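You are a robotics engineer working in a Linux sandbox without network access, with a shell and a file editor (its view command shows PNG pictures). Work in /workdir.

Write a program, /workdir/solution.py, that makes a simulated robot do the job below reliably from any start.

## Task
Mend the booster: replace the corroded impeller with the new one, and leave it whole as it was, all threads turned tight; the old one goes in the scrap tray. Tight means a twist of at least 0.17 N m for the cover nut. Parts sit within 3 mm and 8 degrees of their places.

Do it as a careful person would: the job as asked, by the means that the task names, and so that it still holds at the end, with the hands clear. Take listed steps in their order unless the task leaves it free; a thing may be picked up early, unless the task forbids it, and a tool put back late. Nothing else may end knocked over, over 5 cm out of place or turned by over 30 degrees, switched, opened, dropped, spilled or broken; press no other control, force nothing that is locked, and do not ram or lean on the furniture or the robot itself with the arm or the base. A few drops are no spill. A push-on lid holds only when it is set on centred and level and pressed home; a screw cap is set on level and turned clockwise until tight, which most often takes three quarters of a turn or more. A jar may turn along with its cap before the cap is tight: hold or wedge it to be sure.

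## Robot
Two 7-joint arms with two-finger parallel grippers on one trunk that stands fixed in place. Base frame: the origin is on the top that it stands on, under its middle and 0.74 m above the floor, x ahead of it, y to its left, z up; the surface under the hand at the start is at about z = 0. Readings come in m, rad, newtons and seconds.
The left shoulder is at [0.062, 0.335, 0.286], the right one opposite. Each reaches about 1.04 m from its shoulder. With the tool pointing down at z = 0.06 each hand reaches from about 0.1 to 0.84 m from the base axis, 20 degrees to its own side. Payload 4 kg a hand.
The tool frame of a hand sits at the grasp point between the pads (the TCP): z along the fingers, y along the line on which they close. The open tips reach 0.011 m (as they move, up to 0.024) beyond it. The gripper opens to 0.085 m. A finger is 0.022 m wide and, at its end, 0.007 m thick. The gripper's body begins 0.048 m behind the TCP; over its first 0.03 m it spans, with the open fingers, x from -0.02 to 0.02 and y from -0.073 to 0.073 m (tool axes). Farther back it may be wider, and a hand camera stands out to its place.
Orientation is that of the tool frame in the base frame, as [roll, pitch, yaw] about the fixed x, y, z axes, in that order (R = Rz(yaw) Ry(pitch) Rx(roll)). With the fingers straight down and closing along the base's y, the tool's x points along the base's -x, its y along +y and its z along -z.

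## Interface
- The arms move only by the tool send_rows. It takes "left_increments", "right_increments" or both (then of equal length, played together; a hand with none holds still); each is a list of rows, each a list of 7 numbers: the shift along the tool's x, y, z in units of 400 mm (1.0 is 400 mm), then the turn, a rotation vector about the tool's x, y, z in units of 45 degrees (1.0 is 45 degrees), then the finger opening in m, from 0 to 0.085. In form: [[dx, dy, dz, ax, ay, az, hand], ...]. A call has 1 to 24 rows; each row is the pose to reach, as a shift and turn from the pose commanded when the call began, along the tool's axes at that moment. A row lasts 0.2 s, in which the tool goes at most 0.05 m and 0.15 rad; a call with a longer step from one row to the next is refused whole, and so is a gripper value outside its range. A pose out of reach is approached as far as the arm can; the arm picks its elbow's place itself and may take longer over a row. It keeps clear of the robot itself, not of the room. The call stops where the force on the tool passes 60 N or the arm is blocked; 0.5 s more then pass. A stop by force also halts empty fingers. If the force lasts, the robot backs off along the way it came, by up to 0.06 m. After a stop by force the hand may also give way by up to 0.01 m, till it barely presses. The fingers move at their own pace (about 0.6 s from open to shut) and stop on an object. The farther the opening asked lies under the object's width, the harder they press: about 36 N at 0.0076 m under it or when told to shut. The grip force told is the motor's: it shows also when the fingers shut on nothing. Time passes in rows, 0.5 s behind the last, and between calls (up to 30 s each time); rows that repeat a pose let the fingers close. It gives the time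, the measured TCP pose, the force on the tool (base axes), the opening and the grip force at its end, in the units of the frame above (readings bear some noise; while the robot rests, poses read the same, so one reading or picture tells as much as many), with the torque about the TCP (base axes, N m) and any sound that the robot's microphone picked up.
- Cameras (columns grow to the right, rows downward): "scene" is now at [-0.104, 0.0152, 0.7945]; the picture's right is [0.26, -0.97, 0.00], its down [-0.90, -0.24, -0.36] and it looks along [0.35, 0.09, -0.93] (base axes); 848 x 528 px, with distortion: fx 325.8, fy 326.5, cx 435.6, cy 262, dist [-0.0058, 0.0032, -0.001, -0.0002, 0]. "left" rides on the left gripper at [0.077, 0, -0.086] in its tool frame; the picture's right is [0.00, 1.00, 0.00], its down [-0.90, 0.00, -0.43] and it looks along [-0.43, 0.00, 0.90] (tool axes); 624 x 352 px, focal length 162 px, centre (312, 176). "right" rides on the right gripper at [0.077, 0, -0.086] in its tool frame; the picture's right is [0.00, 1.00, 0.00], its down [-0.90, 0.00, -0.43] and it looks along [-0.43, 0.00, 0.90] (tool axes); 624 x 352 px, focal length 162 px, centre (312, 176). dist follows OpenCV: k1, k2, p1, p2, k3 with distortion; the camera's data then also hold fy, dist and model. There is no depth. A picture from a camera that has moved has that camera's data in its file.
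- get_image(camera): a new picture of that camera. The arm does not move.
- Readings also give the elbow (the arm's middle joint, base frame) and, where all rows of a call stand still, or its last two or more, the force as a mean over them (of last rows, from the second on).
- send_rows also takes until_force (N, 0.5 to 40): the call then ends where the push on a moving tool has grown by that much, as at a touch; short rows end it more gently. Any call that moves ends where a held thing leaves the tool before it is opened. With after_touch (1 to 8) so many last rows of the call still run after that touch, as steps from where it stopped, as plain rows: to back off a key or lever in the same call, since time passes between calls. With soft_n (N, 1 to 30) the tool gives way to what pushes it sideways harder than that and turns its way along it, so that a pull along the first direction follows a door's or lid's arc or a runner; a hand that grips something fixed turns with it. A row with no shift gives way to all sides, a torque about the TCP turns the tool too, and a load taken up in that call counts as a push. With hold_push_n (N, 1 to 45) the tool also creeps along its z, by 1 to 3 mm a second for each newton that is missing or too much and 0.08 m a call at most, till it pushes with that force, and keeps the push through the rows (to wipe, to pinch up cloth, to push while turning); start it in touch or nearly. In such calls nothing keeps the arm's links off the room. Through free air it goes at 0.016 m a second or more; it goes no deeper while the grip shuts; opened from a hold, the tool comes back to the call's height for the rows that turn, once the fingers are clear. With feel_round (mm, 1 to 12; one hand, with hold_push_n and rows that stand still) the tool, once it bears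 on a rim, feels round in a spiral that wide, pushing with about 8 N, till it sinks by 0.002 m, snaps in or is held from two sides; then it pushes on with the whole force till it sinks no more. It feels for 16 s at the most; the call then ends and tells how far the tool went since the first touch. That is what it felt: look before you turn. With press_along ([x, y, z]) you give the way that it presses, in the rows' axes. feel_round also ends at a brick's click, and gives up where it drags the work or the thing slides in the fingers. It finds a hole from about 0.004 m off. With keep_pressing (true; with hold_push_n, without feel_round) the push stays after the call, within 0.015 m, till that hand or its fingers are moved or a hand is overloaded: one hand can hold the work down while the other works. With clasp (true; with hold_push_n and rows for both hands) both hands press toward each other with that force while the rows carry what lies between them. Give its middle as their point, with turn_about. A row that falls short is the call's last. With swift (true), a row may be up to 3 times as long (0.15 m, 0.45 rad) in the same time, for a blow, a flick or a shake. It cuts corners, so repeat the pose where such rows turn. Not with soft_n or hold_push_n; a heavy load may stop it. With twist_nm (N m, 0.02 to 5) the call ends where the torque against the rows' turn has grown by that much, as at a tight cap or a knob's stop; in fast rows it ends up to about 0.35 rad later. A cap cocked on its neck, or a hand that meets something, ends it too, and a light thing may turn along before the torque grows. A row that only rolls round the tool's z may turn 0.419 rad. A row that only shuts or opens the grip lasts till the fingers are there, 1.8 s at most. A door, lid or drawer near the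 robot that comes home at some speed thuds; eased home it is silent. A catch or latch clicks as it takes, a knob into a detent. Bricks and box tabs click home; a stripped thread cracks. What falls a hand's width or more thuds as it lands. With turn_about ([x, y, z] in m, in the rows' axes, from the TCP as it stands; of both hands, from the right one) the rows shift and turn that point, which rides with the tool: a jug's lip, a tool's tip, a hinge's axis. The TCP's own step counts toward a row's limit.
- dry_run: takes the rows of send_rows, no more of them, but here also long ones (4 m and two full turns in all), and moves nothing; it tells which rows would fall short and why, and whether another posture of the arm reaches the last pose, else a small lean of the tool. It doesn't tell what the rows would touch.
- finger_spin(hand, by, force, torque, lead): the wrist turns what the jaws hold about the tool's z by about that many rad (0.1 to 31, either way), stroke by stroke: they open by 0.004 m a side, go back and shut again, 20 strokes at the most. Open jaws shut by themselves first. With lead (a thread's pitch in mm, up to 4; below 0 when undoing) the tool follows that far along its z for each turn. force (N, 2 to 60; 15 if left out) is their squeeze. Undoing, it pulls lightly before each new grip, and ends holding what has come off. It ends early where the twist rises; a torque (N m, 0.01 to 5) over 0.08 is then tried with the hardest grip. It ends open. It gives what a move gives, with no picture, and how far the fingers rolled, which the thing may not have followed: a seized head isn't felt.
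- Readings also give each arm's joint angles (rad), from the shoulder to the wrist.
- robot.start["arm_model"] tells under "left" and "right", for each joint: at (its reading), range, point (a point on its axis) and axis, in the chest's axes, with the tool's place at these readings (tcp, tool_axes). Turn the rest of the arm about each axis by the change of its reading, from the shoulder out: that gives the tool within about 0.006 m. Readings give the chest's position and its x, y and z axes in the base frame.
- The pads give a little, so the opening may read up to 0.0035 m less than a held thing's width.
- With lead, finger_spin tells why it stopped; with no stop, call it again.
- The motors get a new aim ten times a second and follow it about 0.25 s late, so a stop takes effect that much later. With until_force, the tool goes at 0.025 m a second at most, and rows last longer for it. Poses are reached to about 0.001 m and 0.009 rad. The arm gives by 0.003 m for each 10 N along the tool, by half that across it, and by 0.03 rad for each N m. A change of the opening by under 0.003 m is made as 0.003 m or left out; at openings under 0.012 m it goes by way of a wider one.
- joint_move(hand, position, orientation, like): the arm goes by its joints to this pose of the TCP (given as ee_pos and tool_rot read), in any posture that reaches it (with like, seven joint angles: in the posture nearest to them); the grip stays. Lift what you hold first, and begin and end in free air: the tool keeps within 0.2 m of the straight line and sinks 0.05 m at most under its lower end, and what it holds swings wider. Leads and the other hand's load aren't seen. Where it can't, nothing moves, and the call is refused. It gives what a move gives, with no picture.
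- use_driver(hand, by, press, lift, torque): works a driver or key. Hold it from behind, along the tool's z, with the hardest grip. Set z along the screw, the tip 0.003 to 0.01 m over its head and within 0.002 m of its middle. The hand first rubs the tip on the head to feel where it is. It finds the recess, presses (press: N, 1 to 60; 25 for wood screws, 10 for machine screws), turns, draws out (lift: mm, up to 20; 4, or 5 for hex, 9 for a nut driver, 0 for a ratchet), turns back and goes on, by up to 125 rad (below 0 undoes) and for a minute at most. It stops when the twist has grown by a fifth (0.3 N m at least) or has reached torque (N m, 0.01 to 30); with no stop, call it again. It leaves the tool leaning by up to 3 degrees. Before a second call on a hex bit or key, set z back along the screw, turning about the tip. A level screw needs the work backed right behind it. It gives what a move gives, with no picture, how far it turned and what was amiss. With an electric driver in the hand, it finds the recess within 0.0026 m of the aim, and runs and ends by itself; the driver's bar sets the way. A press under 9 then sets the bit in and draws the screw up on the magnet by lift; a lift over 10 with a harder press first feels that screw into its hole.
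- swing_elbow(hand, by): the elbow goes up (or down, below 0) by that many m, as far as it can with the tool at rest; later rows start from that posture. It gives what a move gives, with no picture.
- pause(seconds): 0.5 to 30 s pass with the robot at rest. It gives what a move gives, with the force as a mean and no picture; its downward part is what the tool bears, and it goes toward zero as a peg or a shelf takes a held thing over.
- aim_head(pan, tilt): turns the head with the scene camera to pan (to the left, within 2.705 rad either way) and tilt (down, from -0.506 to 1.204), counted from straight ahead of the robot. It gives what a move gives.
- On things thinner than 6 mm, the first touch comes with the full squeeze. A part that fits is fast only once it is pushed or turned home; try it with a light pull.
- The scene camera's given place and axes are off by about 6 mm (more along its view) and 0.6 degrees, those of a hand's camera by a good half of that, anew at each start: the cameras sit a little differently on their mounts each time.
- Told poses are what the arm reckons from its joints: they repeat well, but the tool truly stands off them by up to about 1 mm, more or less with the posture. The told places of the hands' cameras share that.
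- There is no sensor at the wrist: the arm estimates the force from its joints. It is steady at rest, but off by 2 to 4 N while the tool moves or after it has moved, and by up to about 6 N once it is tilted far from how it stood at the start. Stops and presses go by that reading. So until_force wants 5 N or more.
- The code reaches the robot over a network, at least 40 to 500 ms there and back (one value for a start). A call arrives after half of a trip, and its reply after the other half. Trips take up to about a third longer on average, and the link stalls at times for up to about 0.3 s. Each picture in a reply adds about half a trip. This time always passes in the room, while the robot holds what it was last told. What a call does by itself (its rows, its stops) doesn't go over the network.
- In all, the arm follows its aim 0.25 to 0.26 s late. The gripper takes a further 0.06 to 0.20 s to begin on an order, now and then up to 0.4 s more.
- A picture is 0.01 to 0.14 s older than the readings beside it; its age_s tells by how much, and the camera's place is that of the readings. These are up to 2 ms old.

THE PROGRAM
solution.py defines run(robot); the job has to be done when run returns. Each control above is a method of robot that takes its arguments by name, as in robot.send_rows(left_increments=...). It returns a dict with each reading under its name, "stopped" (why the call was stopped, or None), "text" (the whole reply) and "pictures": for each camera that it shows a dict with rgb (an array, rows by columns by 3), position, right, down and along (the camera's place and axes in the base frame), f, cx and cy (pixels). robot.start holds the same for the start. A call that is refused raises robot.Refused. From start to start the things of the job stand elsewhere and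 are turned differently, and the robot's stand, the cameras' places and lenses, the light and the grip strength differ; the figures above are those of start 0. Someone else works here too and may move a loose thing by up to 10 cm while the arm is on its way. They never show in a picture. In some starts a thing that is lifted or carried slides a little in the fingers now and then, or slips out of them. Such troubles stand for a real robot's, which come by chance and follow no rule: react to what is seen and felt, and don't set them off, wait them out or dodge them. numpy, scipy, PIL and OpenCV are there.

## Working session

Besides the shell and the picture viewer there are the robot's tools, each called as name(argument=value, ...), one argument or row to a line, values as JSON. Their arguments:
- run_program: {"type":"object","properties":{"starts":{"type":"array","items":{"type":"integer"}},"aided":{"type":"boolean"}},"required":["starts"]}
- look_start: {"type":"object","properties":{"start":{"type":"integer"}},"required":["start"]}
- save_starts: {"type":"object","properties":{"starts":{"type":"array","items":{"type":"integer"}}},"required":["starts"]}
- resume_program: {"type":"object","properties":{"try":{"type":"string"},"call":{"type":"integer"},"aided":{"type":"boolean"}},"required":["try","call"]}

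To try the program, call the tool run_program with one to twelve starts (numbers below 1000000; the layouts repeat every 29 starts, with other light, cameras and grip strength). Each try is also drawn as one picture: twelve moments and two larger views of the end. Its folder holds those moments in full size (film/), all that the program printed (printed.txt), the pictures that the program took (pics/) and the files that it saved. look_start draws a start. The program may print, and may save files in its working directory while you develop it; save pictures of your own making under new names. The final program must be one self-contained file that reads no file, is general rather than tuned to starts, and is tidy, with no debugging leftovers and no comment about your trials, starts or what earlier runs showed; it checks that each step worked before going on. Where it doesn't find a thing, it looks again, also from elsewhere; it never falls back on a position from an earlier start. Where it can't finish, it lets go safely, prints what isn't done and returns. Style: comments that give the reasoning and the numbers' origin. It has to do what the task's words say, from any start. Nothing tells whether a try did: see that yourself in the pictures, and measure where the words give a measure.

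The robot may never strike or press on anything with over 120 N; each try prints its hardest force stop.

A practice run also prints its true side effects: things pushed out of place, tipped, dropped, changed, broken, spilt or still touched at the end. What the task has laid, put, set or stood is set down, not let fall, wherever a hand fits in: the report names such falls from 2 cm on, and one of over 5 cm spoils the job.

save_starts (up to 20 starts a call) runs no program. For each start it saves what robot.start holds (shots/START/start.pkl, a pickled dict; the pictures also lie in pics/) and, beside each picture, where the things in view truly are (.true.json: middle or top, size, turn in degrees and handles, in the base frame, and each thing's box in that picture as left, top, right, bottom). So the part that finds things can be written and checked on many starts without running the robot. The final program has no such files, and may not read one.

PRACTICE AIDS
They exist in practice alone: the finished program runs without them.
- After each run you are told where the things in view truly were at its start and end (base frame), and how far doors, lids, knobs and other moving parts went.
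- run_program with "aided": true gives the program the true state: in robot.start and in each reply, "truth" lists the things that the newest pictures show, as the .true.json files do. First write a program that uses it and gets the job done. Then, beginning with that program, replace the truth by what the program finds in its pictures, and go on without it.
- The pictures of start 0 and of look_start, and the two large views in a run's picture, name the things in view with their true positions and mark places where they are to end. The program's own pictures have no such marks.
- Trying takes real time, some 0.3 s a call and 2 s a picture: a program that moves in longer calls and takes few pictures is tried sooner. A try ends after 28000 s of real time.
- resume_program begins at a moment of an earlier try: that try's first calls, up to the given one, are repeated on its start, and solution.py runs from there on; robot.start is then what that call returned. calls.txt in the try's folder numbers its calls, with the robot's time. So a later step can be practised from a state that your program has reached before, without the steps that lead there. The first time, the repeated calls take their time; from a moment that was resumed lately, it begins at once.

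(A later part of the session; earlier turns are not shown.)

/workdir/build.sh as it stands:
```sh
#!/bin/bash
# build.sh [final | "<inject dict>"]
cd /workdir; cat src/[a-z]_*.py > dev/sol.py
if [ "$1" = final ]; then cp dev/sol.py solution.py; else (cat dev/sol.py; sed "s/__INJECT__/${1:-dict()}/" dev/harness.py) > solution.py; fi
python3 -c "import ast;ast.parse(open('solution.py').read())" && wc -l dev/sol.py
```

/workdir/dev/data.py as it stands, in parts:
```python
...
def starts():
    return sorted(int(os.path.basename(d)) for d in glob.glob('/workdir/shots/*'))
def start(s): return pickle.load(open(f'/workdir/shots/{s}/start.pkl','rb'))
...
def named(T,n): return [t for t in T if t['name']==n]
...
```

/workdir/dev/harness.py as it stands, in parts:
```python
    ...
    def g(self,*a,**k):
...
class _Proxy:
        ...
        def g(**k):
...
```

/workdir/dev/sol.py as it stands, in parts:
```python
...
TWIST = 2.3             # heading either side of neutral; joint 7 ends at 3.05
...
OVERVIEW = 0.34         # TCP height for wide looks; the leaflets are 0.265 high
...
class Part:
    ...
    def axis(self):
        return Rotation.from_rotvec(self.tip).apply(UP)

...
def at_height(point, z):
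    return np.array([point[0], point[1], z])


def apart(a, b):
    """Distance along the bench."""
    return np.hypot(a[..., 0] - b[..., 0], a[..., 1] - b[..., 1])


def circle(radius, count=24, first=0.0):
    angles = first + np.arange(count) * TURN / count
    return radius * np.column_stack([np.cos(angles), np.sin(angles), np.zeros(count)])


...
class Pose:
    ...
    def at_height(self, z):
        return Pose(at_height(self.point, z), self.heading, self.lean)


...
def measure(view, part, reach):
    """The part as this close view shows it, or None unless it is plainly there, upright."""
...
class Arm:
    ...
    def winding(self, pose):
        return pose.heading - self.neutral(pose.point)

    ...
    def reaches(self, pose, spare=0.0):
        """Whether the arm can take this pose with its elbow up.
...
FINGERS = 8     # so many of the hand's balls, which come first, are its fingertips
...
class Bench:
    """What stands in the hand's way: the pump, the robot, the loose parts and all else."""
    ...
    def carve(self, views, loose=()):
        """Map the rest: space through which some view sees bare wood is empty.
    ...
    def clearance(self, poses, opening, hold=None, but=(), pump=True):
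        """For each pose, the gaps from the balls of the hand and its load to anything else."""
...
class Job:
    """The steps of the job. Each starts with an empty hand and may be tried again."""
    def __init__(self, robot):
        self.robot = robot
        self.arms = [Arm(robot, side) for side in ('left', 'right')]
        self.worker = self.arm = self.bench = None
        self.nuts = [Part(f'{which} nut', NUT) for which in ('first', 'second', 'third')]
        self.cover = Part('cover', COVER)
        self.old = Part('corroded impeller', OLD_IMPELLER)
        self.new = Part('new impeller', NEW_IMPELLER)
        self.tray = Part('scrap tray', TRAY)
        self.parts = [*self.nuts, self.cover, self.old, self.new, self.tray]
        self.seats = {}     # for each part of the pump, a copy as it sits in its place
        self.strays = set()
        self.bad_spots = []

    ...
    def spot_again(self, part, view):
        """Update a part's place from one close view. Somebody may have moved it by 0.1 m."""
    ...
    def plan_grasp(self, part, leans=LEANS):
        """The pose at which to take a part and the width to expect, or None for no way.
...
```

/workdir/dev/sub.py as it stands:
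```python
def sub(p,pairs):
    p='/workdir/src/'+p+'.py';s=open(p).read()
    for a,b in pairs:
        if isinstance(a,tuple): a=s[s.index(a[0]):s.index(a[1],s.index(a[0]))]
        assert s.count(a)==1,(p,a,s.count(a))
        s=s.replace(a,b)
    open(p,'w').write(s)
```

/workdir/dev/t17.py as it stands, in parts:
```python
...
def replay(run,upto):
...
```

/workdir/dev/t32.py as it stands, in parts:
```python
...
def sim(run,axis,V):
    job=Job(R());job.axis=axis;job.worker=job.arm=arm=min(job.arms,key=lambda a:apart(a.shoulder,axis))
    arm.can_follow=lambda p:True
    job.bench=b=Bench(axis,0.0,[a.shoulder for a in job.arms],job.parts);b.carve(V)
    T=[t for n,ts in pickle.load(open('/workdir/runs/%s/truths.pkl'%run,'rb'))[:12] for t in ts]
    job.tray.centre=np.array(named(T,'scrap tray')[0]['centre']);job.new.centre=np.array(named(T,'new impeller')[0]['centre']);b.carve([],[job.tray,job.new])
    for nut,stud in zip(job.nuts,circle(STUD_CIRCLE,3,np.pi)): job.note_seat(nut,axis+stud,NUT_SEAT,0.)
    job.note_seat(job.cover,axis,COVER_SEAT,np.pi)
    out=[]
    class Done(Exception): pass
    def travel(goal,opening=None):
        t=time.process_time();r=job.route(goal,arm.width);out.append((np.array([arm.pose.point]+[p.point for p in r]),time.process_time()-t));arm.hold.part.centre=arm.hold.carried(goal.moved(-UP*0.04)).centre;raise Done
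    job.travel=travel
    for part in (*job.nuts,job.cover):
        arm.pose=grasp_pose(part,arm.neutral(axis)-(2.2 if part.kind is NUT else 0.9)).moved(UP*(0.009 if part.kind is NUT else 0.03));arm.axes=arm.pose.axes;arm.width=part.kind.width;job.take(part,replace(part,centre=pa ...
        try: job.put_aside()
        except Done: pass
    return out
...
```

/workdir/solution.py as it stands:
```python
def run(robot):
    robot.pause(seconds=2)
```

```bash
cd /workdir; for r in 035_start127 035_start132 035_start130 035_start128; do echo $r; grep -A1 INJECT runs/$r/log.txt | grep " go " | sed 's/q7.*el [0-9.]*//; s/Q \[.*//; s/  */ /g' | cut -c1-120; grep -E "fit_lie" runs/$r/log.txt | sed 's/  */ /g' | cut -c1-150; done
```

```text
035_start127
 207 443.9 go r 1 [0.2472 0.1166 0.2344] h1.271 F [-1.3, 1.4, -0.4] Tz -0.07 w 0.0 28.2 
 313 609.1 go r 1 [ 0.3426 -0.2276 0.2273] h0.307 F [-0.7, -1.0, -1.3] Tz 0.07 w 0.0 27.5 
 240 492.4 fit_lie 3 (<corroded impeller [0.2494 0.0666 0.0146] -11.3 axis [-0.01 0.11 0.99]>,0.997) base 0.0000 TRUE d=[-1.6 -0.4 0.6] yaw -112.0 til
 302 585.9 fit_lie 4 (<new impeller [ 0.3502 -0.2505 0.0115] 57.2 axis [-0. 0. 1.]>,0.970) base 0.0000 TRUE d=[-0.8 -0.5 -0.5] yaw -16.0 tilt 0 4.6s
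 346 652.8 fit_lie 4 (<new impeller [ 0.3038 -0.2433 0.0115] 19.2 axis [-0. 0. -1.]>,1.049) base 0.0000 TRUE d=[-0.2 -0.3 -0.5] yaw 169.0 tilt 180 4.5
 389 727.0 fit_lie 4 (<new impeller [ 0.3733 -0.2067 0.0115] 9.6 axis [-0. 0. 1.]>,0.977) base 0.0000 TRUE d=[-0.7 0.3 -0.5] yaw -171.0 tilt 0 5.3s
035_start132
 266 507.1 go r 1 [0.2502 0.1001 0.2339] h1.162 F [1.6, 0.0, 0.6] Tz 0.1 w 0.0 26.2 
 403 714.5 go r 1 [ 0.1555 -0.0237 0.2268] h1.967 F [-0.3, -0.6, 0.1] Tz 0.05 w 0.0 25.6 
 300 552.9 fit_lie 4 (<corroded impeller [0.2479 0.0425 0.0302] 47.4 axis [ 0.01 -0.85 0.53]>,0.455) base 0.0000 TRUE d=[-0.1 0.5 1.2] yaw -114.0 tilt
 338 606.9 fit_lie 4 (<corroded impeller [0.2477 0.0429 0.0302] -70.2 axis [ 0.03 -0.84 0.54]>,0.319) base 0.0000 TRUE d=[-0.3 0.9 1.2] yaw -114.0 til
 360 643.7 fit_lie 4 (<corroded impeller [0.2475 0.043 0.0303] 158.3 axis [ 0.06 -0.85 0.52]>,0.422) base 0.0000 TRUE d=[-0.5 1. 1.3] yaw -114.0 tilt 
 438 761.9 fit_lie 3 (<new impeller [ 0.1357 -0.0156 0.0115] 39.9 axis [0. 0. 1.]>,1.114) base 0.0000 TRUE d=[-0.3 0.4 -0.5] yaw 130.0 tilt 0 3.9s
035_start130
 312 634.2 go r 1 [0.1996 0.0514 0.2332] h1.358 F [-1.5, -0.9, 1.6] Tz -0.1 w 0.0 25.5 
 522 960.9 go r 1 [ 0.1554 -0.2194 0.2347] h-0.044 F [-1.8, -0.9, 3.3] Tz -0.05 w 0.0 27.0 
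 155 330.7 fit_lie 4 (<second nut [ 0.5162 -0.0735 0.0103] -13.6 axis [-0.01 0.11 -0.99]>,1.294) base 0.0000 TRUE d=[0.2 0.5 1.3] yaw -159.0 tilt 180 
 203 408.2 fit_lie 4 (<second nut [ 0.4414 -0.1856 0.0123] 37.2 axis [ 0.48 -0.88 -0. ]>,1.014) base 0.0000 TRUE d=[-0.6 0.4 -0.7] yaw -149.0 tilt 90 
 244 474.8 fit_lie 4 (<second nut [ 0.4405 -0.1816 0.0091] 50.5 axis [ 0.01 -0.01 1. ]>,1.314) base 0.0000 TRUE d=[-0.5 0.4 0.1] yaw -163.0 tilt 0 4.3
 346 683.3 fit_lie 3 (<corroded impeller [0.2012 0.0248 0.0116] 14.7 axis [-0. 0. 1.]>,0.606) base 0.0000 TRUE d=[-0.8 -0.2 -0.4] yaw -97.0 tilt 0 3.5
 394 752.5 fit_lie 4 (<corroded impeller [0.2024 0.0249 0.0118] 60.7 axis [-0. 0.01 1. ]>,0.694) base 0.0000 TRUE d=[-0.6 -0.1 -0.2] yaw -87.0 tilt 0 
 463 861.5 fit_lie 4 (<new impeller [ 0.1439 -0.2184 0.0115] 20.4 axis [0. 0. 1.]>,1.023) base 0.0000 TRUE d=[-0.1 -0.4 -0.5] yaw 107.0 tilt 0 4.3s
 513 938.0 fit_lie 4 (<new impeller [ 0.1438 -0.2184 0.0116] 30.7 axis [-0. -0. 1.]>,0.851) base 0.0000 TRUE d=[-0.2 -0.4 -0.4] yaw 107.0 tilt 0 4.2s
 555 1007.0 fit_lie 3 (<new impeller [ 0.1474 -0.2187 0.0115] 6.0 axis [-0. 0. 1.]>,0.804) base 0.0000 TRUE d=[-0.6 0.3 -0.5] yaw 113.0 tilt 0 4.1s
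 598 1080.3 fit_lie 4 (<new impeller [ 0.36 -0.0409 0.0115] 52.0 axis [-0. 0. 1.]>,1.070) base 0.0000 TRUE d=[-0. 0.1 -0.5] yaw 53.0 tilt 0 4.4s
 649 1156.5 fit_lie 4 (<new impeller [0.3397 0.0199 0.0115] 13.7 axis [-0. 0. 1.]>,1.042) base 0.0000 TRUE d=[-0.3 -0.1 -0.5] yaw 179.0 tilt 0 4.1s
 700 1234.0 fit_lie 4 (<new impeller [ 0.5194 -0.1399 0.0115] 45.7 axis [-0. 0. 1.]>,1.012) base 0.0000 TRUE d=[-0.6 0.1 -0.5] yaw 122.0 tilt 0 3.1s
 881 1603.1 fit_lie 4 (<third nut [ 0.3796 -0.0802 0.0092] 47.9 axis [0.01 0.02 1. ]>,1.253) base 0.0000 TRUE d=[-0.4 -0.2 0.2] yaw 43.0 tilt 0 3.3s
035_start128
 196 441.4 go r 1 [0.2471 0.1239 0.2344] h1.255 F [-1.7, -0.8, 1.8] Tz -0.19 w 0.0 29.0 
 243 516.9 go r 1 [ 0.1208 -0.1438 0.2065] h1.567 F [-2.8, -2.6, 0.4] Tz -0.01 w 0.0 26.8 
 229 488.9 fit_lie 4 (<corroded impeller [0.245 0.1384 0.0147] 36.1 axis [ 0.1 -0.05 0.99]>,0.758) base 0.0000 TRUE d=[-1. 0.4 -1.3] yaw -105.0 tilt 0
 276 562.9 fit_lie 3 (<new impeller [ 0.1226 -0.1483 0.0122] -31.2 axis [-0.02 0.01 1. ]>,1.078) base 0.0000 TRUE d=[ 0.6 -0.3 0.2] yaw 89.0 tilt 0 3.
```

```bash
cd /workdir; awk '$1>=413 && $1<=720' runs/035_start130/log.txt | grep -E "measure|spot_again [TF]|!!|until_force|< plan_grasp|> grip" | sed 's/q7.*el [0-9.]*//; s/Q \[.*//; s/  */ /g; s/stopped in row \([0-9]*\).*/STOP\1/; s/new impeller/NI/g' | cut -c1-150
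```

```text
 413 786.0 < spot_again True <corroded impeller [0.2098 0.1229 0.0155] 323.7>TRUE d=[ 0.8 2.9 -0.5] yaw -97.0 tilt 0
 414 786.0 < plan_grasp (([ 0.154 -0.219 0.035] h-0.26 l-0.65),0.021) 
 418 793.7 < spot_again True <NI [ 0.1537 -0.2243 0.0115] 0.0>TRUE d=[ 9.7 -6.3 -0.5] yaw 107.0 tilt 0
 418 793.7 measure NI c=0.35 d [ 5.03 -2.25] dyaw -22.3 <NI [ 0.1588 -0.2265 0.0115] -22.3> TRUE d=[14.8 -8.5 -0.5] yaw 107.0 tilt 0
 419 793.7 < plan_grasp (([ 0.167 -0.224 0.036] h0.26 l-0.50),0.021) 
 422 799.9 < spot_again True <NI [ 0.1518 -0.218 0.0115] -22.3>TRUE d=[ 7.8 0. -0.5] yaw 107.0 tilt 0
 422 799.9 measure NI c=0.72 d [-8. -0.74] dyaw 39.1 <NI [ 0.1438 -0.2187 0.0115] 16.8> TRUE d=[-0.2 -0.7 -0.5] yaw 107.0 tilt 0
 423 799.9 < plan_grasp (([ 0.155 -0.222 0.035] h-0.26 l-0.65),0.021) 
 426 806.0 < spot_again True <NI [ 0.1543 -0.2236 0.0115] 16.8>TRUE d=[10.3 -5.6 -0.5] yaw 107.0 tilt 0
 426 806.0 measure NI c=0.36 d [ 4.06 -2.91] dyaw -37.7 <NI [ 0.1584 -0.2265 0.0115] -20.9> TRUE d=[14.4 -8.5 -0.5] yaw 107.0 tilt 0
 427 806.0 < plan_grasp (([ 0.167 -0.224 0.036] h0.26 l-0.50),0.021) 
 430 812.2 < spot_again True <NI [ 0.1522 -0.2182 0.0115] -20.9>TRUE d=[ 8.2 -0.2 -0.5] yaw 107.0 tilt 0
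 430 812.2 measure NI c=0.52 d [-8.4 -0.64] dyaw 37.8 <NI [ 0.1438 -0.2188 0.0115] 16.9> TRUE d=[-0.2 -0.8 -0.5] yaw 107.0 tilt 0
 430 812.2 !! pick Astray the NI does not stand where it was seen
 464 861.5 < plan_grasp (([ 0.155 -0.219 0.035] h-0.05 l-0.65),0.021) 
 465 861.5 < plan_grasp (([ 0.155 -0.221 0.035] h-0.26 l-0.65),0.021) 
 468 871.0 < spot_again True <NI [ 0.1539 -0.2245 0.0115] 20.4>TRUE d=[ 9.9 -6.5 -0.5] yaw 107.0 tilt 0
 468 871.0 measure NI c=0.34 d [ 3.86 -2.52] dyaw -44.0 <NI [ 0.1577 -0.227 0.0115] -23.6> TRUE d=[13.7 -9. -0.5] yaw 107.0 tilt 0
 469 871.0 < plan_grasp (([ 0.166 -0.225 0.036] h0.26 l-0.50),0.021) 
 472 877.1 < spot_again True <NI [ 0.1521 -0.2187 0.0115] -23.6>TRUE d=[ 8.1 -0.7 -0.5] yaw 107.0 tilt 0
 472 877.1 measure NI c=0.60 d [-8.02 -0.01] dyaw 41.2 <NI [ 0.1441 -0.2187 0.0115] 17.6> TRUE d=[ 0.1 -0.7 -0.5] yaw 107.0 tilt 0
 473 877.1 < plan_grasp (([ 0.155 -0.222 0.035] h-0.26 l-0.65),0.021) 
 476 883.3 < spot_again True <NI [ 0.1541 -0.2246 0.0115] 17.6>TRUE d=[10.1 -6.6 -0.5] yaw 107.0 tilt 0
 476 883.3 measure NI c=0.34 d [ 3.51 -2.32] dyaw -44.5 <NI [ 0.1576 -0.2269 0.0115] -26.9> TRUE d=[13.6 -8.9 -0.5] yaw 107.0 tilt 0
 477 883.3 < plan_grasp (([ 0.166 -0.225 0.036] h0.26 l-0.50),0.021) 
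 480 889.6 < spot_again True <NI [ 0.152 -0.2185 0.0115] -26.9>TRUE d=[ 8. -0.5 -0.5] yaw 107.0 tilt 0
 480 889.6 measure NI c=0.69 d [-8. -0.15] dyaw 42.4 <NI [ 0.144 -0.2187 0.0115] 15.4> TRUE d=[ 0. -0.7 -0.5] yaw 107.0 tilt 0
 480 889.6 !! pick Astray the NI does not stand where it was seen
 514 938.0 < plan_grasp (([ 0.155 -0.219 0.035] h-0.04 l-0.65),0.021) 
 515 948.4 > grip <NI [ 0.1438 -0.2184 0.0116] 30.7 axis [-0. -0. 1.]> ([ 0.155 -0.219 0.035] h-0.04 l-0.65) 0.021
 519 954.6 go r 16 [ 0.1543 -0.2192 0.0346] h-0.044 F [-2.3, -0.8, 2.4] Tz -0.2 w 0.0412 0.0 {'until_force': 10} 
 522 960.9 !! set_down Astray the NI slipped out of the hand
 556 1007.0 < plan_grasp (([ 0.158 -0.222 0.035] h-0.29 l-0.65),0.021) 
 557 1017.0 > grip <NI [ 0.1474 -0.2187 0.0115] 6.0 axis [-0. 0. 1.]> ([ 0.158 -0.222 0.035] h-0.29 l-0.65) 0.021
 560 1022.2 go r 15 [ 0.1578 -0.2212 0.035 ] h-0.287 F [-2.0, -1.2, 3.1] Tz -0.28 w 0.0416 0.1 {'until_force': 10} 
 565 1036.4 go r 13 [ 0.3626 -0.0508 0.0348] h-1.319 F [0.6, 0.9, 3.6] Tz -0.06 w 0.022 32.5 {'until_force': 6} STOP12
 599 1080.3 < plan_grasp (([ 0.36 -0.041 0.036] h-0.64 l0.00),0.021) 
 600 1080.3 < plan_grasp (([ 0.36 -0.041 0.036] h-0.52 l0.00),0.021) 
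 603 1089.6 < spot_again True <NI [ 0.3638 -0.0427 0.0115] -38.0>TRUE d=[ 3.8 -1.7 -0.5] yaw 53.0 tilt 0
 603 1089.6 measure NI c=1.46 d [-3.59 1.61] dyaw 2.1 <NI [ 0.3603 -0.0411 0.0115] -35.9> TRUE d=[ 0.3 -0.1 -0.5] yaw 53.0 tilt 0
 603 1089.6 > grip <NI [ 0.3603 -0.0411 0.0115] -35.9> ([ 0.36 -0.041 0.036] h-0.52 l0.00) 0.021
 606 1096.2 go r 15 [ 0.3604 -0.0412 0.0356] h-0.527 F [-2.0, 1.0, 1.9] Tz 0.04 w 0.0452 0.1 {'until_force': 10} 
 609 1097.9 measure NI c=2.85 d [0.03 0.06] dyaw -0.2 <NI [ 0.3602 -0.0411 0.0115] -36.2> TRUE d=[ 0.2 -0.1 -0.5] yaw 54.0 tilt 0
 613 1106.0 measure NI c=1.81 d [-0.3 -0.23] dyaw 3.3 <NI [ 0.1991 -0.0795 0.2025] 92.9> TRUE d=[-0.9 0.5 0.5] yaw -178.0 tilt 0
 613 1106.0 !! see_in_hand Trouble the NI slid in the fingers
 616 1114.8 go r 13 [0.3397 0.0204 0.0358] h1.613 F [-0.9, 0.1, 2.4] Tz -0.14 w 0.0216 33.0 {'until_force': 6} STOP13
 650 1156.5 < plan_grasp (([0.34 0.02 0.036] h1.37 l0.00),0.021) 
 651 1156.5 < plan_grasp (([0.34 0.02 0.036] h1.31 l0.00),0.021) 
 655 1169.0 < spot_again True <NI [0.3409 0.0231 0.0115] 103.7>TRUE d=[ 0.9 3.1 -0.5] yaw 179.0 tilt 0
 655 1169.0 measure NI c=1.09 d [-1.24 -3.32] dyaw -15.5 <NI [0.3396 0.0198 0.0115] 88.2> TRUE d=[-0.4 -0.2 -0.5] yaw 179.0 tilt 0
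 655 1169.0 > grip <NI [0.3396 0.0198 0.0115] 88.2> ([0.34 0.02 0.036] h1.31 l0.00) 0.021
 657 1174.8 go r 15 [0.3398 0.0196 0.0351] h1.305 F [-0.8, 0.2, 0.9] Tz -0.1 w 0.0448 0.1 {'until_force': 10} 
 660 1176.0 measure NI c=1.40 d [ 0.01 -0.28] dyaw 0.3 <NI [0.3397 0.0196 0.0115] 88.5> TRUE d=[-0.3 -0.4 -0.5] yaw 179.0 tilt 0
 663 1181.6 measure NI c=1.92 d [0.08 0.3 ] dyaw -4.5 <NI [ 0.2 -0.0809 0.2025] 85.8> TRUE d=[0. 0.1 0.5] yaw 175.0 tilt 0
 663 1181.6 !! see_in_hand Trouble the NI slid in the fingers
 667 1192.4 go r 13 [ 0.5194 -0.1401 0.0357] h0.403 F [-1.8, -1.2, 2.7] Tz -0.23 w 0.0216 33.2 {'until_force': 6} STOP13
 701 1234.0 < plan_grasp (([ 0.519 -0.14 0.036] h0.48 l0.00),0.021) 
 702 1234.0 < plan_grasp (([ 0.519 -0.14 0.036] h0.26 l0.00),0.021) 
 705 1243.5 < spot_again True <NI [ 0.5234 -0.1393 0.0115] 45.7>TRUE d=[ 3.4 0.7 -0.5] yaw 122.0 tilt 0
 705 1243.5 measure NI c=1.35 d [-3.87 -0.69] dyaw -14.2 <NI [ 0.5196 -0.1399 0.0115] 31.5> TRUE d=[-0.4 0.1 -0.5] yaw 122.0 tilt 0
 705 1243.5 > grip <NI [ 0.5196 -0.1399 0.0115] 31.5> ([ 0.52 -0.14 0.036] h0.26 l0.00) 0.021
 707 1249.3 go r 15 [ 0.5192 -0.1396 0.0356] h0.266 F [-0.6, -0.8, 0.5] Tz -0.04 w 0.0452 0.0 {'until_force': 10} 
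 710 1250.5 measure NI c=2.01 d [-0.23 0.05] dyaw -0.1 <NI [ 0.5192 -0.1394 0.0115] 31.4> TRUE d=[-0.8 -0.4 -0.5] yaw 122.0 tilt 0
 714 1257.8 measure NI c=1.61 d [0.41 0.19] dyaw 0.1 <NI [ 0.2007 -0.0799 0.2033] 90.1> TRUE d=[-0.3 0.1 0.3] yaw -180.0 tilt 0
 716 1262.4 go r 7 [ 0.2002 -0.0806 0.1766] h1.290 F [-1.3, 0.7, 1.3] Tz -0.15 w 0.022 33.0 {'until_force': 8} STOP7
 719 1264.6 < plan_grasp (([ 0.439 -0.3 0.043] h0.78 l0.00),0.032) 
```

```bash
cd /workdir; python3 - <<'E'
import sys; sys.path.insert(0,'dev')
from sub import sub
sub('d_job',[
("""            seen = self.spot_again(part, view) and measure(view, part, 0.005)
""","""            # Seen aslant, the middle of its patch of colour may be 1 cm off its axis.
            reach = 0.005 + 0.015 * abs(grasp.lean)
            seen = self.spot_again(part, view) and measure(view, part, reach)
""")])
E
./build.sh; cd dev; cat > t33.py <<'E'
from t17 import *
import sol,re,time
class R:
    Refused=Exception
    def __init__(s): s.start=start(starts()[0])
def sim(run,axis,V):
    job=Job(R());job.axis=axis;job.worker=job.arm=arm=min(job.arms,key=lambda a:apart(a.shoulder,axis))
    job.bench=b=Bench(axis,0.0,[a.shoulder for a in job.arms],job.parts);b.carve(V)
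    T=[t for n,ts in pickle.load(open('/workdir/runs/%s/truths.pkl'%run,'rb'))[:12] for t in ts]
    job.tray.centre=np.array(named(T,'scrap tray')[0]['centre']);c=np.array(named(T,'new impeller')[0]['centre']);job.new.centre=c;b.carve([],[job.tray,job.new])
    res=[]
    for d in [np.zeros(3),*circle(0.008,4)]:
        job.new.centre=c+d;seen=[]
        def choose(poses,costs,opening,but=(),ample=0.025):
            usable=[k for k,pose in enumerate(poses) if abs(arm.winding(pose))<=TWIST and arm.reaches(pose)]
            gaps=b.clearance([poses[k] for k in usable],opening,but=but) if usable else []
            seen.extend((round(poses[k].heading,2),poses[k].lean,round(arm.winding(poses[k]),1),round(g.min()*1e3)) for k,g in zip(usable,gaps) if g[FINGERS:].min()>0.002)
        job.choose=choose;job.plan_grasp(job.new);res.append(seen)
    return c,res
done=set()
for d in sorted(glob.glob('/workdir/runs/0[23]*/truths.pkl'))[::-1]:
    run=d.split('/')[-2];k=int(run.split('start')[1])%29
    if k in done: continue
    done.add(k);axis,V=replay(run,60);c,res=sim(run,axis,[v for c,v in V if c=='survey'])
    if min(map(len,res))<30: print(run,k,c,[len(r) for r in res],[(float(a),float(b),float(w),g) for a,b,w,g in res[0][:12]])
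print(len(done))
E
python3 t33.py
```

```text
1588 dev/sol.py
035_start132 16 [ 0.136 -0.012  0.012] [19, 22, 24, 21, 16] [(2.09, 0.0, 0.7, 6), (2.36, 0.0, 1.0, 6), (2.62, 0.0, 1.3, 4), (2.88, 0.0, 1.5, 4), (3.14, 0.0, 1.8, 4), (2.09, -0.0, 0.7, 6), (2.36, -0.0, 1.0, 6), (2.62, -0.0, 1.3, 4), (2.88, -0.0, 1.5, 4), (3.14, -0.0, 1.8, 4), (1.05, -0.35, -0.3, 10), (1.31, -0.35, -0.0, 5)]
035_start131 15 [ 0.039 -0.104  0.012] [2, 1, 0, 4, 1] [(3.93, 0.2, 2.3, 7), (3.14, -0.35, 1.4, 5)]
035_start130 14 [ 0.144 -0.218  0.012] [4, 5, 2, 3, 5] [(0.26, -0.5, -0.7, 4), (-0.0, -0.65, -0.9, 18), (0.26, -0.65, -0.6, 4), (-0.26, -0.65, -1.1, 30)]
035_start129 13 [ 0.23  -0.215  0.012] [17, 22, 15, 13, 20] [(0.26, -0.2, -0.3, 7), (0.52, -0.2, -0.1, 7), (-0.0, -0.35, -0.6, 21), (0.26, -0.35, -0.3, 8), (-0.52, -0.35, -1.1, 45), (-0.26, -0.35, -0.8, 32), (-0.0, -0.5, -0.6, 23), (0.26, -0.5, -0.3, 13), (-0.79, -0.5, -1.3, 49), (-0.52, -0.5, -1.1, 47), (-0.26, -0.5, -0.8, 37), (-0.0, -0.65, -0.6, 25)]
035_start128 12 [ 0.122 -0.147  0.012] [6, 6, 5, 6, 6] [(1.57, -0.35, 0.3, 10), (2.36, -0.35, 1.1, 10), (0.0, -0.5, -1.2, 8), (1.57, -0.5, 0.3, 11), (0.0, -0.65, -1.2, 4), (-0.26, -0.65, -1.5, 25)]
034_start122 6 [ 0.003 -0.126  0.012] [0, 0, 1, 1, 1] []
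033_start137 21 [0.214 0.366 0.012] [15, 18, 14, 12, 15] [(0.0, -0.35, -0.2, 48), (0.26, -0.35, 0.1, 51), (0.52, -0.35, 0.3, 41), (0.0, -0.5, -0.2, 47), (0.26, -0.5, 0.1, 49), (0.52, -0.5, 0.3, 39), (0.79, -0.5, 0.6, 5), (-0.79, -0.5, -0.9, 24), (-0.52, -0.5, -0.7, 32), (-0.26, -0.5, -0.4, 42), (0.0, -0.65, -0.2, 40), (0.26, -0.65, 0.1, 40)]
033_start124 8 [ 0.09  -0.181  0.012] [1, 1, 5, 3, 2] [(1.57, -0.5, 0.2, 10)]
031_start121 5 [ 0.11  -0.239  0.012] [1, 2, 1, 1, 1] [(0.26, -0.65, -0.8, 24)]
031_start120 4 [ 0.245 -0.198  0.012] [28, 33, 29, 24, 28] [(2.88, 0.2, 2.3, 49), (-1.57, 0.2, -2.2, 30), (0.0, -0.2, -0.6, 44), (0.26, -0.2, -0.4, 44), (0.52, -0.2, -0.1, 30), (0.79, -0.2, 0.2, 10), (-0.26, -0.2, -0.9, 49), (2.62, 0.35, 2.0, 51), (-1.57, 0.35, -2.2, 15), (-1.31, 0.35, -2.0, 21), (0.0, -0.35, -0.6, 43), (0.26, -0.35, -0.4, 38)]
031_start117 1 [ 0.167 -0.202  0.012] [6, 5, 4, 5, 5] [(-0.0, -0.5, -0.9, 12), (1.83, -0.5, 0.9, 4), (-0.26, -0.5, -1.1, 20), (-0.0, -0.65, -0.8, 8), (-0.52, -0.65, -1.3, 36), (-0.26, -0.65, -1.1, 19)]
031_start116 0 [ 0.057 -0.104  0.012] [0, 0, 0, 1, 0] []
026_start86 28 [ 0.246 -0.26   0.012] [13, 18, 11, 13, 15] [(0.0, -0.35, -0.4, 4), (-0.52, -0.35, -0.9, 29), (-0.26, -0.35, -0.6, 15), (0.0, -0.5, -0.3, 6), (-1.05, -0.5, -1.4, 49), (-0.79, -0.5, -1.1, 47), (-0.52, -0.5, -0.9, 37), (-0.26, -0.5, -0.6, 22), (0.0, -0.65, -0.3, 11), (-1.05, -0.65, -1.4, 30), (-0.79, -0.65, -1.1, 40), (-0.52, -0.65, -0.8, 40)]
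026_start85 27 [ 0.107 -0.209  0.012] [11, 9, 10, 8, 8] [(0.52, -0.5, -0.7, 16), (0.79, -0.5, -0.4, 13), (1.05, -0.5, -0.2, 9), (1.31, -0.5, 0.1, 13), (1.57, -0.5, 0.3, 23), (1.83, -0.5, 0.6, 29), (0.0, -0.65, -1.2, 40), (0.26, -0.65, -0.9, 33), (0.52, -0.65, -0.7, 2), (1.57, -0.65, 0.3, 7), (1.83, -0.65, 0.6, 4)]
026_start84 26 [ 0.256 -0.169  0.012] [34, 37, 29, 29, 35] [(2.36, 0.2, 1.7, 28), (2.62, 0.2, 1.9, 31), (2.88, 0.2, 2.2, 20), (-1.31, 0.2, -2.0, 4), (-1.05, 0.2, -1.8, 13), (0.0, -0.2, -0.7, 14), (0.26, -0.2, -0.4, 13), (0.52, -0.2, -0.2, 9), (-0.79, -0.2, -1.5, 44), (-0.52, -0.2, -1.2, 31), (-0.26, -0.2, -0.9, 20), (2.36, 0.35, 1.7, 39)]
026_start83 25 [ 0.043 -0.1    0.012] [3, 1, 0, 2, 3] [(3.93, 0.2, 2.3, 4), (0.79, -0.2, -0.9, 4), (0.0, -0.5, -1.6, 3)]
025_start78 20 [ 0.127 -0.006  0.012] [4, 1, 7, 8, 2] [(2.36, 0.0, 1.0, 5), (3.4, 0.0, 2.0, 4), (2.36, -0.0, 1.0, 5), (3.4, -0.0, 2.0, 4)]
025_start77 19 [ 0.123 -0.068  0.012] [4, 1, 8, 10, 4] [(2.62, 0.0, 1.3, 4), (3.4, 0.0, 2.1, 4), (2.62, -0.0, 1.3, 4), (3.4, -0.0, 2.1, 4)]
025_start76 18 [ 0.209 -0.158  0.012] [17, 18, 15, 16, 17] [(3.14, 0.2, 2.3, 11), (-1.31, 0.2, -2.2, 9), (-0.0, -0.2, -0.9, 11), (0.26, -0.2, -0.6, 6), (2.88, 0.35, 2.0, 17), (-1.05, 0.35, -1.9, 3), (-0.0, -0.35, -0.8, 8), (-0.52, -0.35, -1.4, 27), (-0.26, -0.35, -1.1, 17), (-0.0, -0.5, -0.8, 8), (2.36, -0.5, 1.4, 2), (-0.52, -0.5, -1.4, 30)]
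025_start75 17 [ 0.09  -0.13   0.012] [3, 4, 5, 4, 2] [(1.31, -0.2, -0.1, 19), (1.31, -0.35, -0.1, 13), (1.31, -0.5, -0.1, 11)]
29
```

```bash
cd /workdir; for d in runs/0{2[3-9],3?}_*; do s=${d##*start}; k=$((s%29)); case $k in 0|5|6|8|15|25) [ -f $d/log.txt ] && { echo -n "$d L$k: "; awk '/> fit <new/{p=1} /> fit <cover/{p=0} p' $d/log.txt | grep -E "< plan_grasp|dry|!!|< search|> grip" | sed 's/.*dry \([lr]\).*/d\1/; s/.*< plan_grasp ((\[.*\] \(h.*\)),.*/P(\1/; s/.*> grip.*/G/; s/.*!! [a-z_]* \([A-Za-z]*\).*/!\1/; s/.*< search \(.\).*/S\1/' | tr '\n' ' ' | cut -c1-200; echo; };; esac; done | grep -v '^$'
```

```text
runs/023_start6 L6: 
runs/024_start58 L0: !Astray ST dr ST P(h-2.38 l0.00 G ST P(h1.36 l0.00 P(h1.31 l0.00 G 
runs/024_start63 L5: P(h0.26 l-0.65 G P(h-1.31 l0.00 G 
runs/024_start64 L6: !Astray ST dr ST P(h-1.60 l0.00 G ST P(h1.51 l0.00 P(h1.31 l0.00 G 
runs/024_start66 L8: P(h1.83 l-0.35 G P(h2.36 l0.00 G 
runs/025_start64 L6: !Astray ST ST P(h-1.81 l0.00 G ST P(h1.35 l0.00 P(h1.31 l0.00 G 
runs/025_start73 L15: P(h3.93 l0.20 G P(h-0.79 l0.00 G !Astray ST dr dr dr P(h-0.65 l0.50 dr dr dr P(h-0.79 l0.50 G dr dr P(h-1.05 l0.00 G 
runs/026_start83 L25: P(h0.79 l-0.20 G P(h0.26 l0.00 G 
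runs/027_start87 L0: !Astray ST ST P(h-2.48 l0.00 G ST P(h1.24 l0.00 P(h1.31 l0.00 G 
runs/028_start92 L5: P(h0.26 l-0.65 G P(h-2.09 l0.00 G 
runs/028_start93 L6: P(h0.79 l-0.35 G P(h0.26 l0.00 G 
runs/029_start95 L8: P(h1.83 l-0.35 G !Astray ST P(h1.02 l-0.50 P(h1.05 l-0.50 G P(h-0.00 l0.00 G !Astray P(h0.79 l0.00 G ST P(h-0.08 l0.00 P(h-0.00 l0.00 G 
runs/031_start116 L0: !Astray ST ST P(h-2.42 l0.00 G ST P(h2.03 l0.00 P(h2.09 l0.00 G 
runs/031_start121 L5: P(h0.26 l-0.65 G P(h-1.83 l0.00 G !Trouble dr dr dr ST P(h-2.09 l0.00 P(h-2.09 l0.00 G 
runs/031_start122 L6: 
runs/031_start124 L8: P(h1.83 l-0.35 G P(h0.00 l0.00 G 
runs/033_start122 L6: P(h0.79 l-0.35 G P(h1.31 l0.00 G !Trouble ST P(h0.17 l0.00 P(h0.26 l0.00 G 
runs/033_start124 L8: P(h1.83 l-0.35 G P(h-0.00 l0.00 G 
runs/034_start122 L6: 
runs/035_start131 L15: P(h3.93 l0.20 G !Astray ST dr dr dr dr SF !Lost ST dr dr dr dr SF !Lost 
```

```bash
cd /workdir; awk '$1>=303 && $1<=323' runs/035_start131/log.txt | sed 's/q7.*el [0-9.]*//; s/Q \[.*//; s/  */ /g; s/F \[.*//' | cut -c1-120 | uniq | head -50; echo; awk '/> fit <new/{p=1} /> fit <cover/{p=0} p' runs/031_start116/log.txt | grep -E " go l|search|study|fit_lie|dry" | sed 's/q7.*el [0-9.]*//; s/Q \[.*//; s/  */ /g; s/F \[.*//' | cut -c1-140 | head -30
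```

```text
 303 658.2 dry right hand would fall short: row 11 (row 11: the arm would meet the robot's body; short by 0.03 m and 0.0
 303 658.2 > park
 304 670.3 go r 16 [ 0.3939 -0.4317 0.4255] h-0.297 
 305 672.0 go r 0 [ 0.3948 -0.4317 0.4256] h-0.297 
 305 672.0 > fell_back <new impeller [ 0.0393 -0.1024 0.0117] 67.9 axis [-0.01 -0. 1. ]>
 305 672.0 < fell_back False 
 305 672.0 > search <new impeller [ 0.0393 -0.1024 0.0117] 67.9 axis [-0.01 -0. 1. ]>
 306 673.0 go l 1 [0.3929 0.4347 0.4254] h0.292 
 308 678.0 go l 20 [ 0.1387 -0.1026 0.3397] h-1.400 
 310 678.0 pic left
 312 683.3 go l 10 [ 0.3997 -0.0793 0.3403] h-0.887 
 314 683.3 pic left
 316 688.5 go l 9 [0.2994 0.0931 0.3402] h-0.793 
 318 688.5 pic left
 320 693.7 go l 9 [0.3998 0.266 0.3411] h-0.201 
 322 693.7 pic left
 322 693.7 < search False 
 322 693.7 !! retrieve Lost the new impeller is lost or out of reach
 322 693.7 > back_off
 323 697.2 go l 1 [0.3998 0.2658 0.3412] h-0.201 
 323 697.2 > park

 252 537.0 > search <new impeller [ 0.0602 -0.1035 0.0115] 0.0>
 265 550.1 > study <new impeller [ 0.0602 -0.1035 0.0115] 0.0> <new impeller [ 0.0602 -0.1035 0.0115] 0.0>
 282 574.8 fit_lie 4 (<new impeller [ 0.0574 -0.1045 0.0115] 101.1 axis [-0. -0. 1.]>,0.996) base 0.0000 TRUE d=[ 0.4 -0.5 -0.5] yaw 173.0 t
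 282 574.8 < study (<new impeller [ 0.0574 -0.1045 0.0115] 101.1 axis [-0. -0. 1.]>,0.996) 
 282 574.8 < search True 
 284 587.3 > search <new impeller [ 0.0574 -0.1045 0.0115] 11.1 axis [-0. -0. 1.]>
 285 588.0 go l 1 [0.3925 0.4348 0.4259] h0.297 
 287 593.0 go l 21 [ 0.1067 -0.1908 0.3826] h-1.487 
 288 593.8 go l 1 [ 0.1079 -0.1913 0.3413] h-1.485 
 292 598.1 go l 8 [ 0.1073 -0.0172 0.3391] h-1.440 
 296 601.9 go l 7 [ 0.1572 -0.1044 0.3399] h-1.363 
 298 601.9 > study <new impeller [ 0.0574 -0.1045 0.0115] 11.1 axis [-0. -0. 1.]> <new impeller [ 0.0602 -0.1075 0.0115] 0.0>
 300 608.4 go l 21 [ 0.1301 -0.0673 0.2485] h0.531 
 304 612.9 go l 13 [ 0.1358 -0.1371 0.2493] h-0.383 
 308 618.9 go l 21 [ 0.0312 -0.1417 0.2121] h-2.278 
 309 620.1 go l 3 [ 0.0309 -0.1408 0.1036] h-2.278 
 313 624.7 go l 14 [ 0.0832 -0.1084 0.1809] h3.109 
 315 624.7 fit_lie 3 (<new impeller [ 0.0564 -0.1053 0.0115] 21.6 axis [-0. -0. 1.]>,0.864) base 0.0000 TRUE d=[-0.6 -1.3 -0.5] yaw 173.0 ti
 315 624.7 < study (<new impeller [ 0.0564 -0.1053 0.0115] 21.6 axis [-0. -0. 1.]>,0.864) 
 315 624.7 < search True 
 317 633.0 go l 12 [ 0.0561 -0.1051 0.0959] h-2.419 
 318 633.8 go l 1 [ 0.0567 -0.1058 0.0957] h-2.419 
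 319 634.6 go l 1 [ 0.0563 -0.1047 0.096 ] h-2.428 
 320 635.4 go l 1 [ 0.057 -0.1055 0.0963] h-2.419 
 321 639.1 go l 16 [ 0.0562 -0.1049 0.0348] h-2.419 
 322 640.1 go l 1 [ 0.0566 -0.1057 0.0354] h-2.421 
 324 645.2 go l 21 [0.2588 0.1099 0.2162] h-2.585 
 325 648.9 go l 12 [0.3414 0.1993 0.0749] h-2.552 
 326 651.9 go l 13 [0.3408 0.1988 0.0352] h-2.554 
 327 652.9 go l 1 [0.3408 0.1988 0.0352] h-2.554 
```

```bash
cd /workdir; python3 - <<'E'
import sys; sys.path.insert(0,'dev')
from sub import sub
sub('d_job',[
("""        points = at_height(centre, OVERVIEW) + circle(radius, 6 if radius else 1)
""","""        points = (max(centre[0], 0.11), centre[1], OVERVIEW) + circle(radius, 6 if radius else 1)
""")])
E
./build.sh; for r in 035_start131 035_start132 035_start127; do echo $r; awk '/INJECT corr/{p=1} /> fit <new/{p=0} p' runs/$r/log.txt | grep -E "fit_lie|< plan_grasp|until_force|!!|w 0\.0[0-6][0-9]* [234][0-9]\.|spot_again [TF]" | sed 's/q7.*el [0-9.]*//; s/Q \[.*//; s/  */ /g; s/stopped in row \([0-9]*\).*/STOP\1/; s/corroded impeller/CI/' | cut -c1-150; done
```

```text
1588 dev/sol.py
035_start131
 198 477.0 !! lay_in_tray Astray the CI slipped out of the hand
 231 528.2 fit_lie 4 (<CI [0.2213 0.0108 0.0169] 12.3 axis [-0.64 -0.3 -0.71]>,0.783) base 0.0000 TRUE d=[-0.7 -1.2 0.9] yaw 129.0 tilt 139 4.4s
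 232 528.2 < plan_grasp (([0.227 0.019 0.04 ] h1.48 l-0.35),0.057) 
 238 548.5 go r 16 [0.2266 0.0196 0.0391] h1.478 F [-0.4, 1.5, 1.5] Tz 0.29 w 0.0773 0.1 {'until_force': 10} 
 239 550.1 go r 1 [0.2303 0.0222 0.0484] h1.477 F [1.2, -1.1, 18.8] Tz 0.0 w 0.0207 36.4 
 241 554.2 go r 16 [0.199 0.0928 0.2052] h1.271 F [0.0, 0.8, -0.2] Tz -0.01 w 0.0067 36.8 
 243 554.2 < spot_again True <scrap tray [0.21 0.1188 0.014 ] 0.0>TRUE d=[ 0. -1.2 -0. ] yaw -90.0 tilt 0
 245 561.8 go r 21 [0.1857 0.1312 0.1821] h2.660 F [0.7, 0.6, 0.0] Tz 0.03 w 0.0067 37.0 
 246 563.6 go r 2 [0.1871 0.1314 0.1341] h2.659 F [-0.8, 1.9, 0.7] Tz -0.18 w 0.0067 36.7 
 247 568.8 go r 24 [0.1871 0.1318 0.0538] h2.659 F [-0.6, 0.6, 0.3] Tz 0.12 w 0.0067 36.2 {'until_force': 6} STOP22
 253 576.5 < spot_again True <CI [0.2249 0.0957 0.0155] 440.0>TRUE d=[ 0.9 -7.3 -17.5] yaw 152.0 tilt 90
035_start132
 266 507.1 !! lay_in_tray Astray the CI slipped out of the hand
 300 552.9 fit_lie 4 (<CI [0.2479 0.0425 0.0302] 47.4 axis [ 0.01 -0.85 0.53]>,0.455) base 0.0000 TRUE d=[-0.1 0.5 1.2] yaw -114.0 tilt 54 3.9s
 338 606.9 fit_lie 4 (<CI [0.2477 0.0429 0.0302] -70.2 axis [ 0.03 -0.84 0.54]>,0.319) base 0.0000 TRUE d=[-0.3 0.9 1.2] yaw -114.0 tilt 54 5.2s
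 360 643.7 fit_lie 4 (<CI [0.2475 0.043 0.0303] 158.3 axis [ 0.06 -0.85 0.52]>,0.422) base 0.0000 TRUE d=[-0.5 1. 1.3] yaw -114.0 tilt 54 4.4s
 374 665.9 < plan_grasp (([0.248 0.049 0.044] h1.06 l0.00),0.057) 
 377 677.4 go r 15 [0.2475 0.0491 0.0448] h1.065 F [2.3, -0.1, 0.7] Tz 0.16 w 0.0771 0.0 {'until_force': 10} 
 378 679.1 go r 1 [0.2474 0.051 0.0497] h1.063 F [0.6, 1.2, 9.3] Tz 0.05 w 0.0452 32.2 
 380 682.2 go r 12 [0.2503 0.0983 0.2088] h1.162 F [-0.5, -1.2, -2.2] Tz 0.01 w 0.0452 31.9 
 382 682.2 < spot_again True <scrap tray [0.2611 0.1223 0.014 ] 0.0>TRUE d=[ 0.1 -0.7 -0. ] yaw -83.0 tilt 0
 384 687.1 go r 15 [0.255 0.141 0.1156] h1.862 F [0.4, -1.2, -0.8] Tz 0.07 w 0.0452 31.8 
 385 692.0 go r 24 [0.2555 0.1413 0.037 ] h1.870 F [0.1, -1.7, -0.8] Tz -0.03 w 0.0452 31.5 {'until_force': 6} STOP22
 391 697.1 < spot_again True <CI [0.2663 0.127 0.0155] 363.6>TRUE d=[-0.7 4. -0.5] yaw -63.0 tilt 0
035_start127
 207 443.9 !! lay_in_tray Astray the CI slipped out of the hand
 240 492.4 fit_lie 3 (<CI [0.2494 0.0666 0.0146] -11.3 axis [-0.01 0.11 0.99]>,0.997) base 0.0000 TRUE d=[-1.6 -0.4 0.6] yaw -112.0 tilt 6 4.0s
 241 492.4 < plan_grasp (([0.25 0.071 0.038] h1.44 l-0.20),0.021) 
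 242 492.4 < plan_grasp (([0.249 0.07 0.035] h1.57 l-0.20),0.021) 
 246 505.1 < spot_again True <CI [0.2495 0.0667 0.0115] 348.7>TRUE d=[-1.5 -0.3 -2.5] yaw -112.0 tilt 6
 248 510.9 go r 16 [0.2489 0.0696 0.0337] h1.568 F [0.5, -0.6, 0.5] Tz 0.06 w 0.0452 0.0 {'until_force': 10} 
 249 512.1 go r 1 [0.2492 0.0697 0.035 ] h1.568 F [1.3, 1.2, -0.2] Tz 0.02 w 0.0216 37.6 
 251 515.8 go r 15 [0.2463 0.1414 0.2141] h1.208 F [0.1, 0.3, -1.7] Tz -0.03 w 0.0216 37.7 
 253 515.8 < spot_again True <scrap tray [0.2596 0.1691 0.014 ] 0.0>TRUE d=[-0.4 -0.9 -0. ] yaw -90.0 tilt 0
 255 520.9 go r 16 [0.2589 0.1728 0.0792] h1.899 F [-0.5, -0.3, -1.7] Tz 0.22 w 0.0216 38.0 
 256 524.2 go r 13 [0.26 0.1729 0.0362] h1.899 F [1.1, 0.4, -1.6] Tz -0.07 w 0.0216 37.4 {'until_force': 6} STOP13
 262 530.2 < spot_again True <CI [0.2604 0.1707 0.0155] 355.8>TRUE d=[-0.6 0.7 -0.5] yaw -93.0 tilt 0
```

```bash
cd /workdir; python3 - <<'E'
import sys; sys.path.insert(0,'dev')
from sub import sub
sub('a_head',[
(("The arm nearer the pump does the whole job.",'"""\nfrom contextlib'),
"""The arm nearer the pump does the job. It first calibrates its hand camera on the three
nuts and maps the bench. Every loose part is looked at again just before it is gripped,
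measured in the hand, checked for sliding before it is fitted, and set down by touch.
A part that slips out or is moved is searched for and stood upright again, and the other
arm fetches what the first cannot reach.

Lengths are in m, angles in rad, forces in N, all in the base frame.
""")])
sub('d_job',[
("\"\"\"The start's pictures, then more from the head and the hands for as long as asked.\"\"\"",
 "\"\"\"The first pictures, then more from the head and the hands for as long as asked.\"\"\""),
])
E
./build.sh final; awk 'length>100' solution.py; python3 dev/lint.py | grep -v "^unused [a-z_]* in"; grep -nE "truth|open\(|pickle|print\(|trial|TODO|\brun [0-9]|start [0-9]" solution.py; python3 -c "import solution"
```

```text
1591 dev/sol.py
attrs not defined: ['Refused', 'T', 'add', 'aim_head', 'any', 'append', 'apply', 'as_euler', 'as_matrix', 'as_rotvec', 'astype', 'clear', 'dry_run', 'fun', 'get', 'get_image', 'interp1d', 'join', 'joint_move', 'max', 'mean', 'min', 'pause', 'ravel', 'remove', 'reshape', 'send_rows', 'shape', 'sort', 'start', 'sum', 'tolist', 'values', 'x']
1584:            print(f'Stopped, as {trouble}. Not done:', '; '.join(n for n, _ in steps[number:]))
1589:        print('The booster is mended.')
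```

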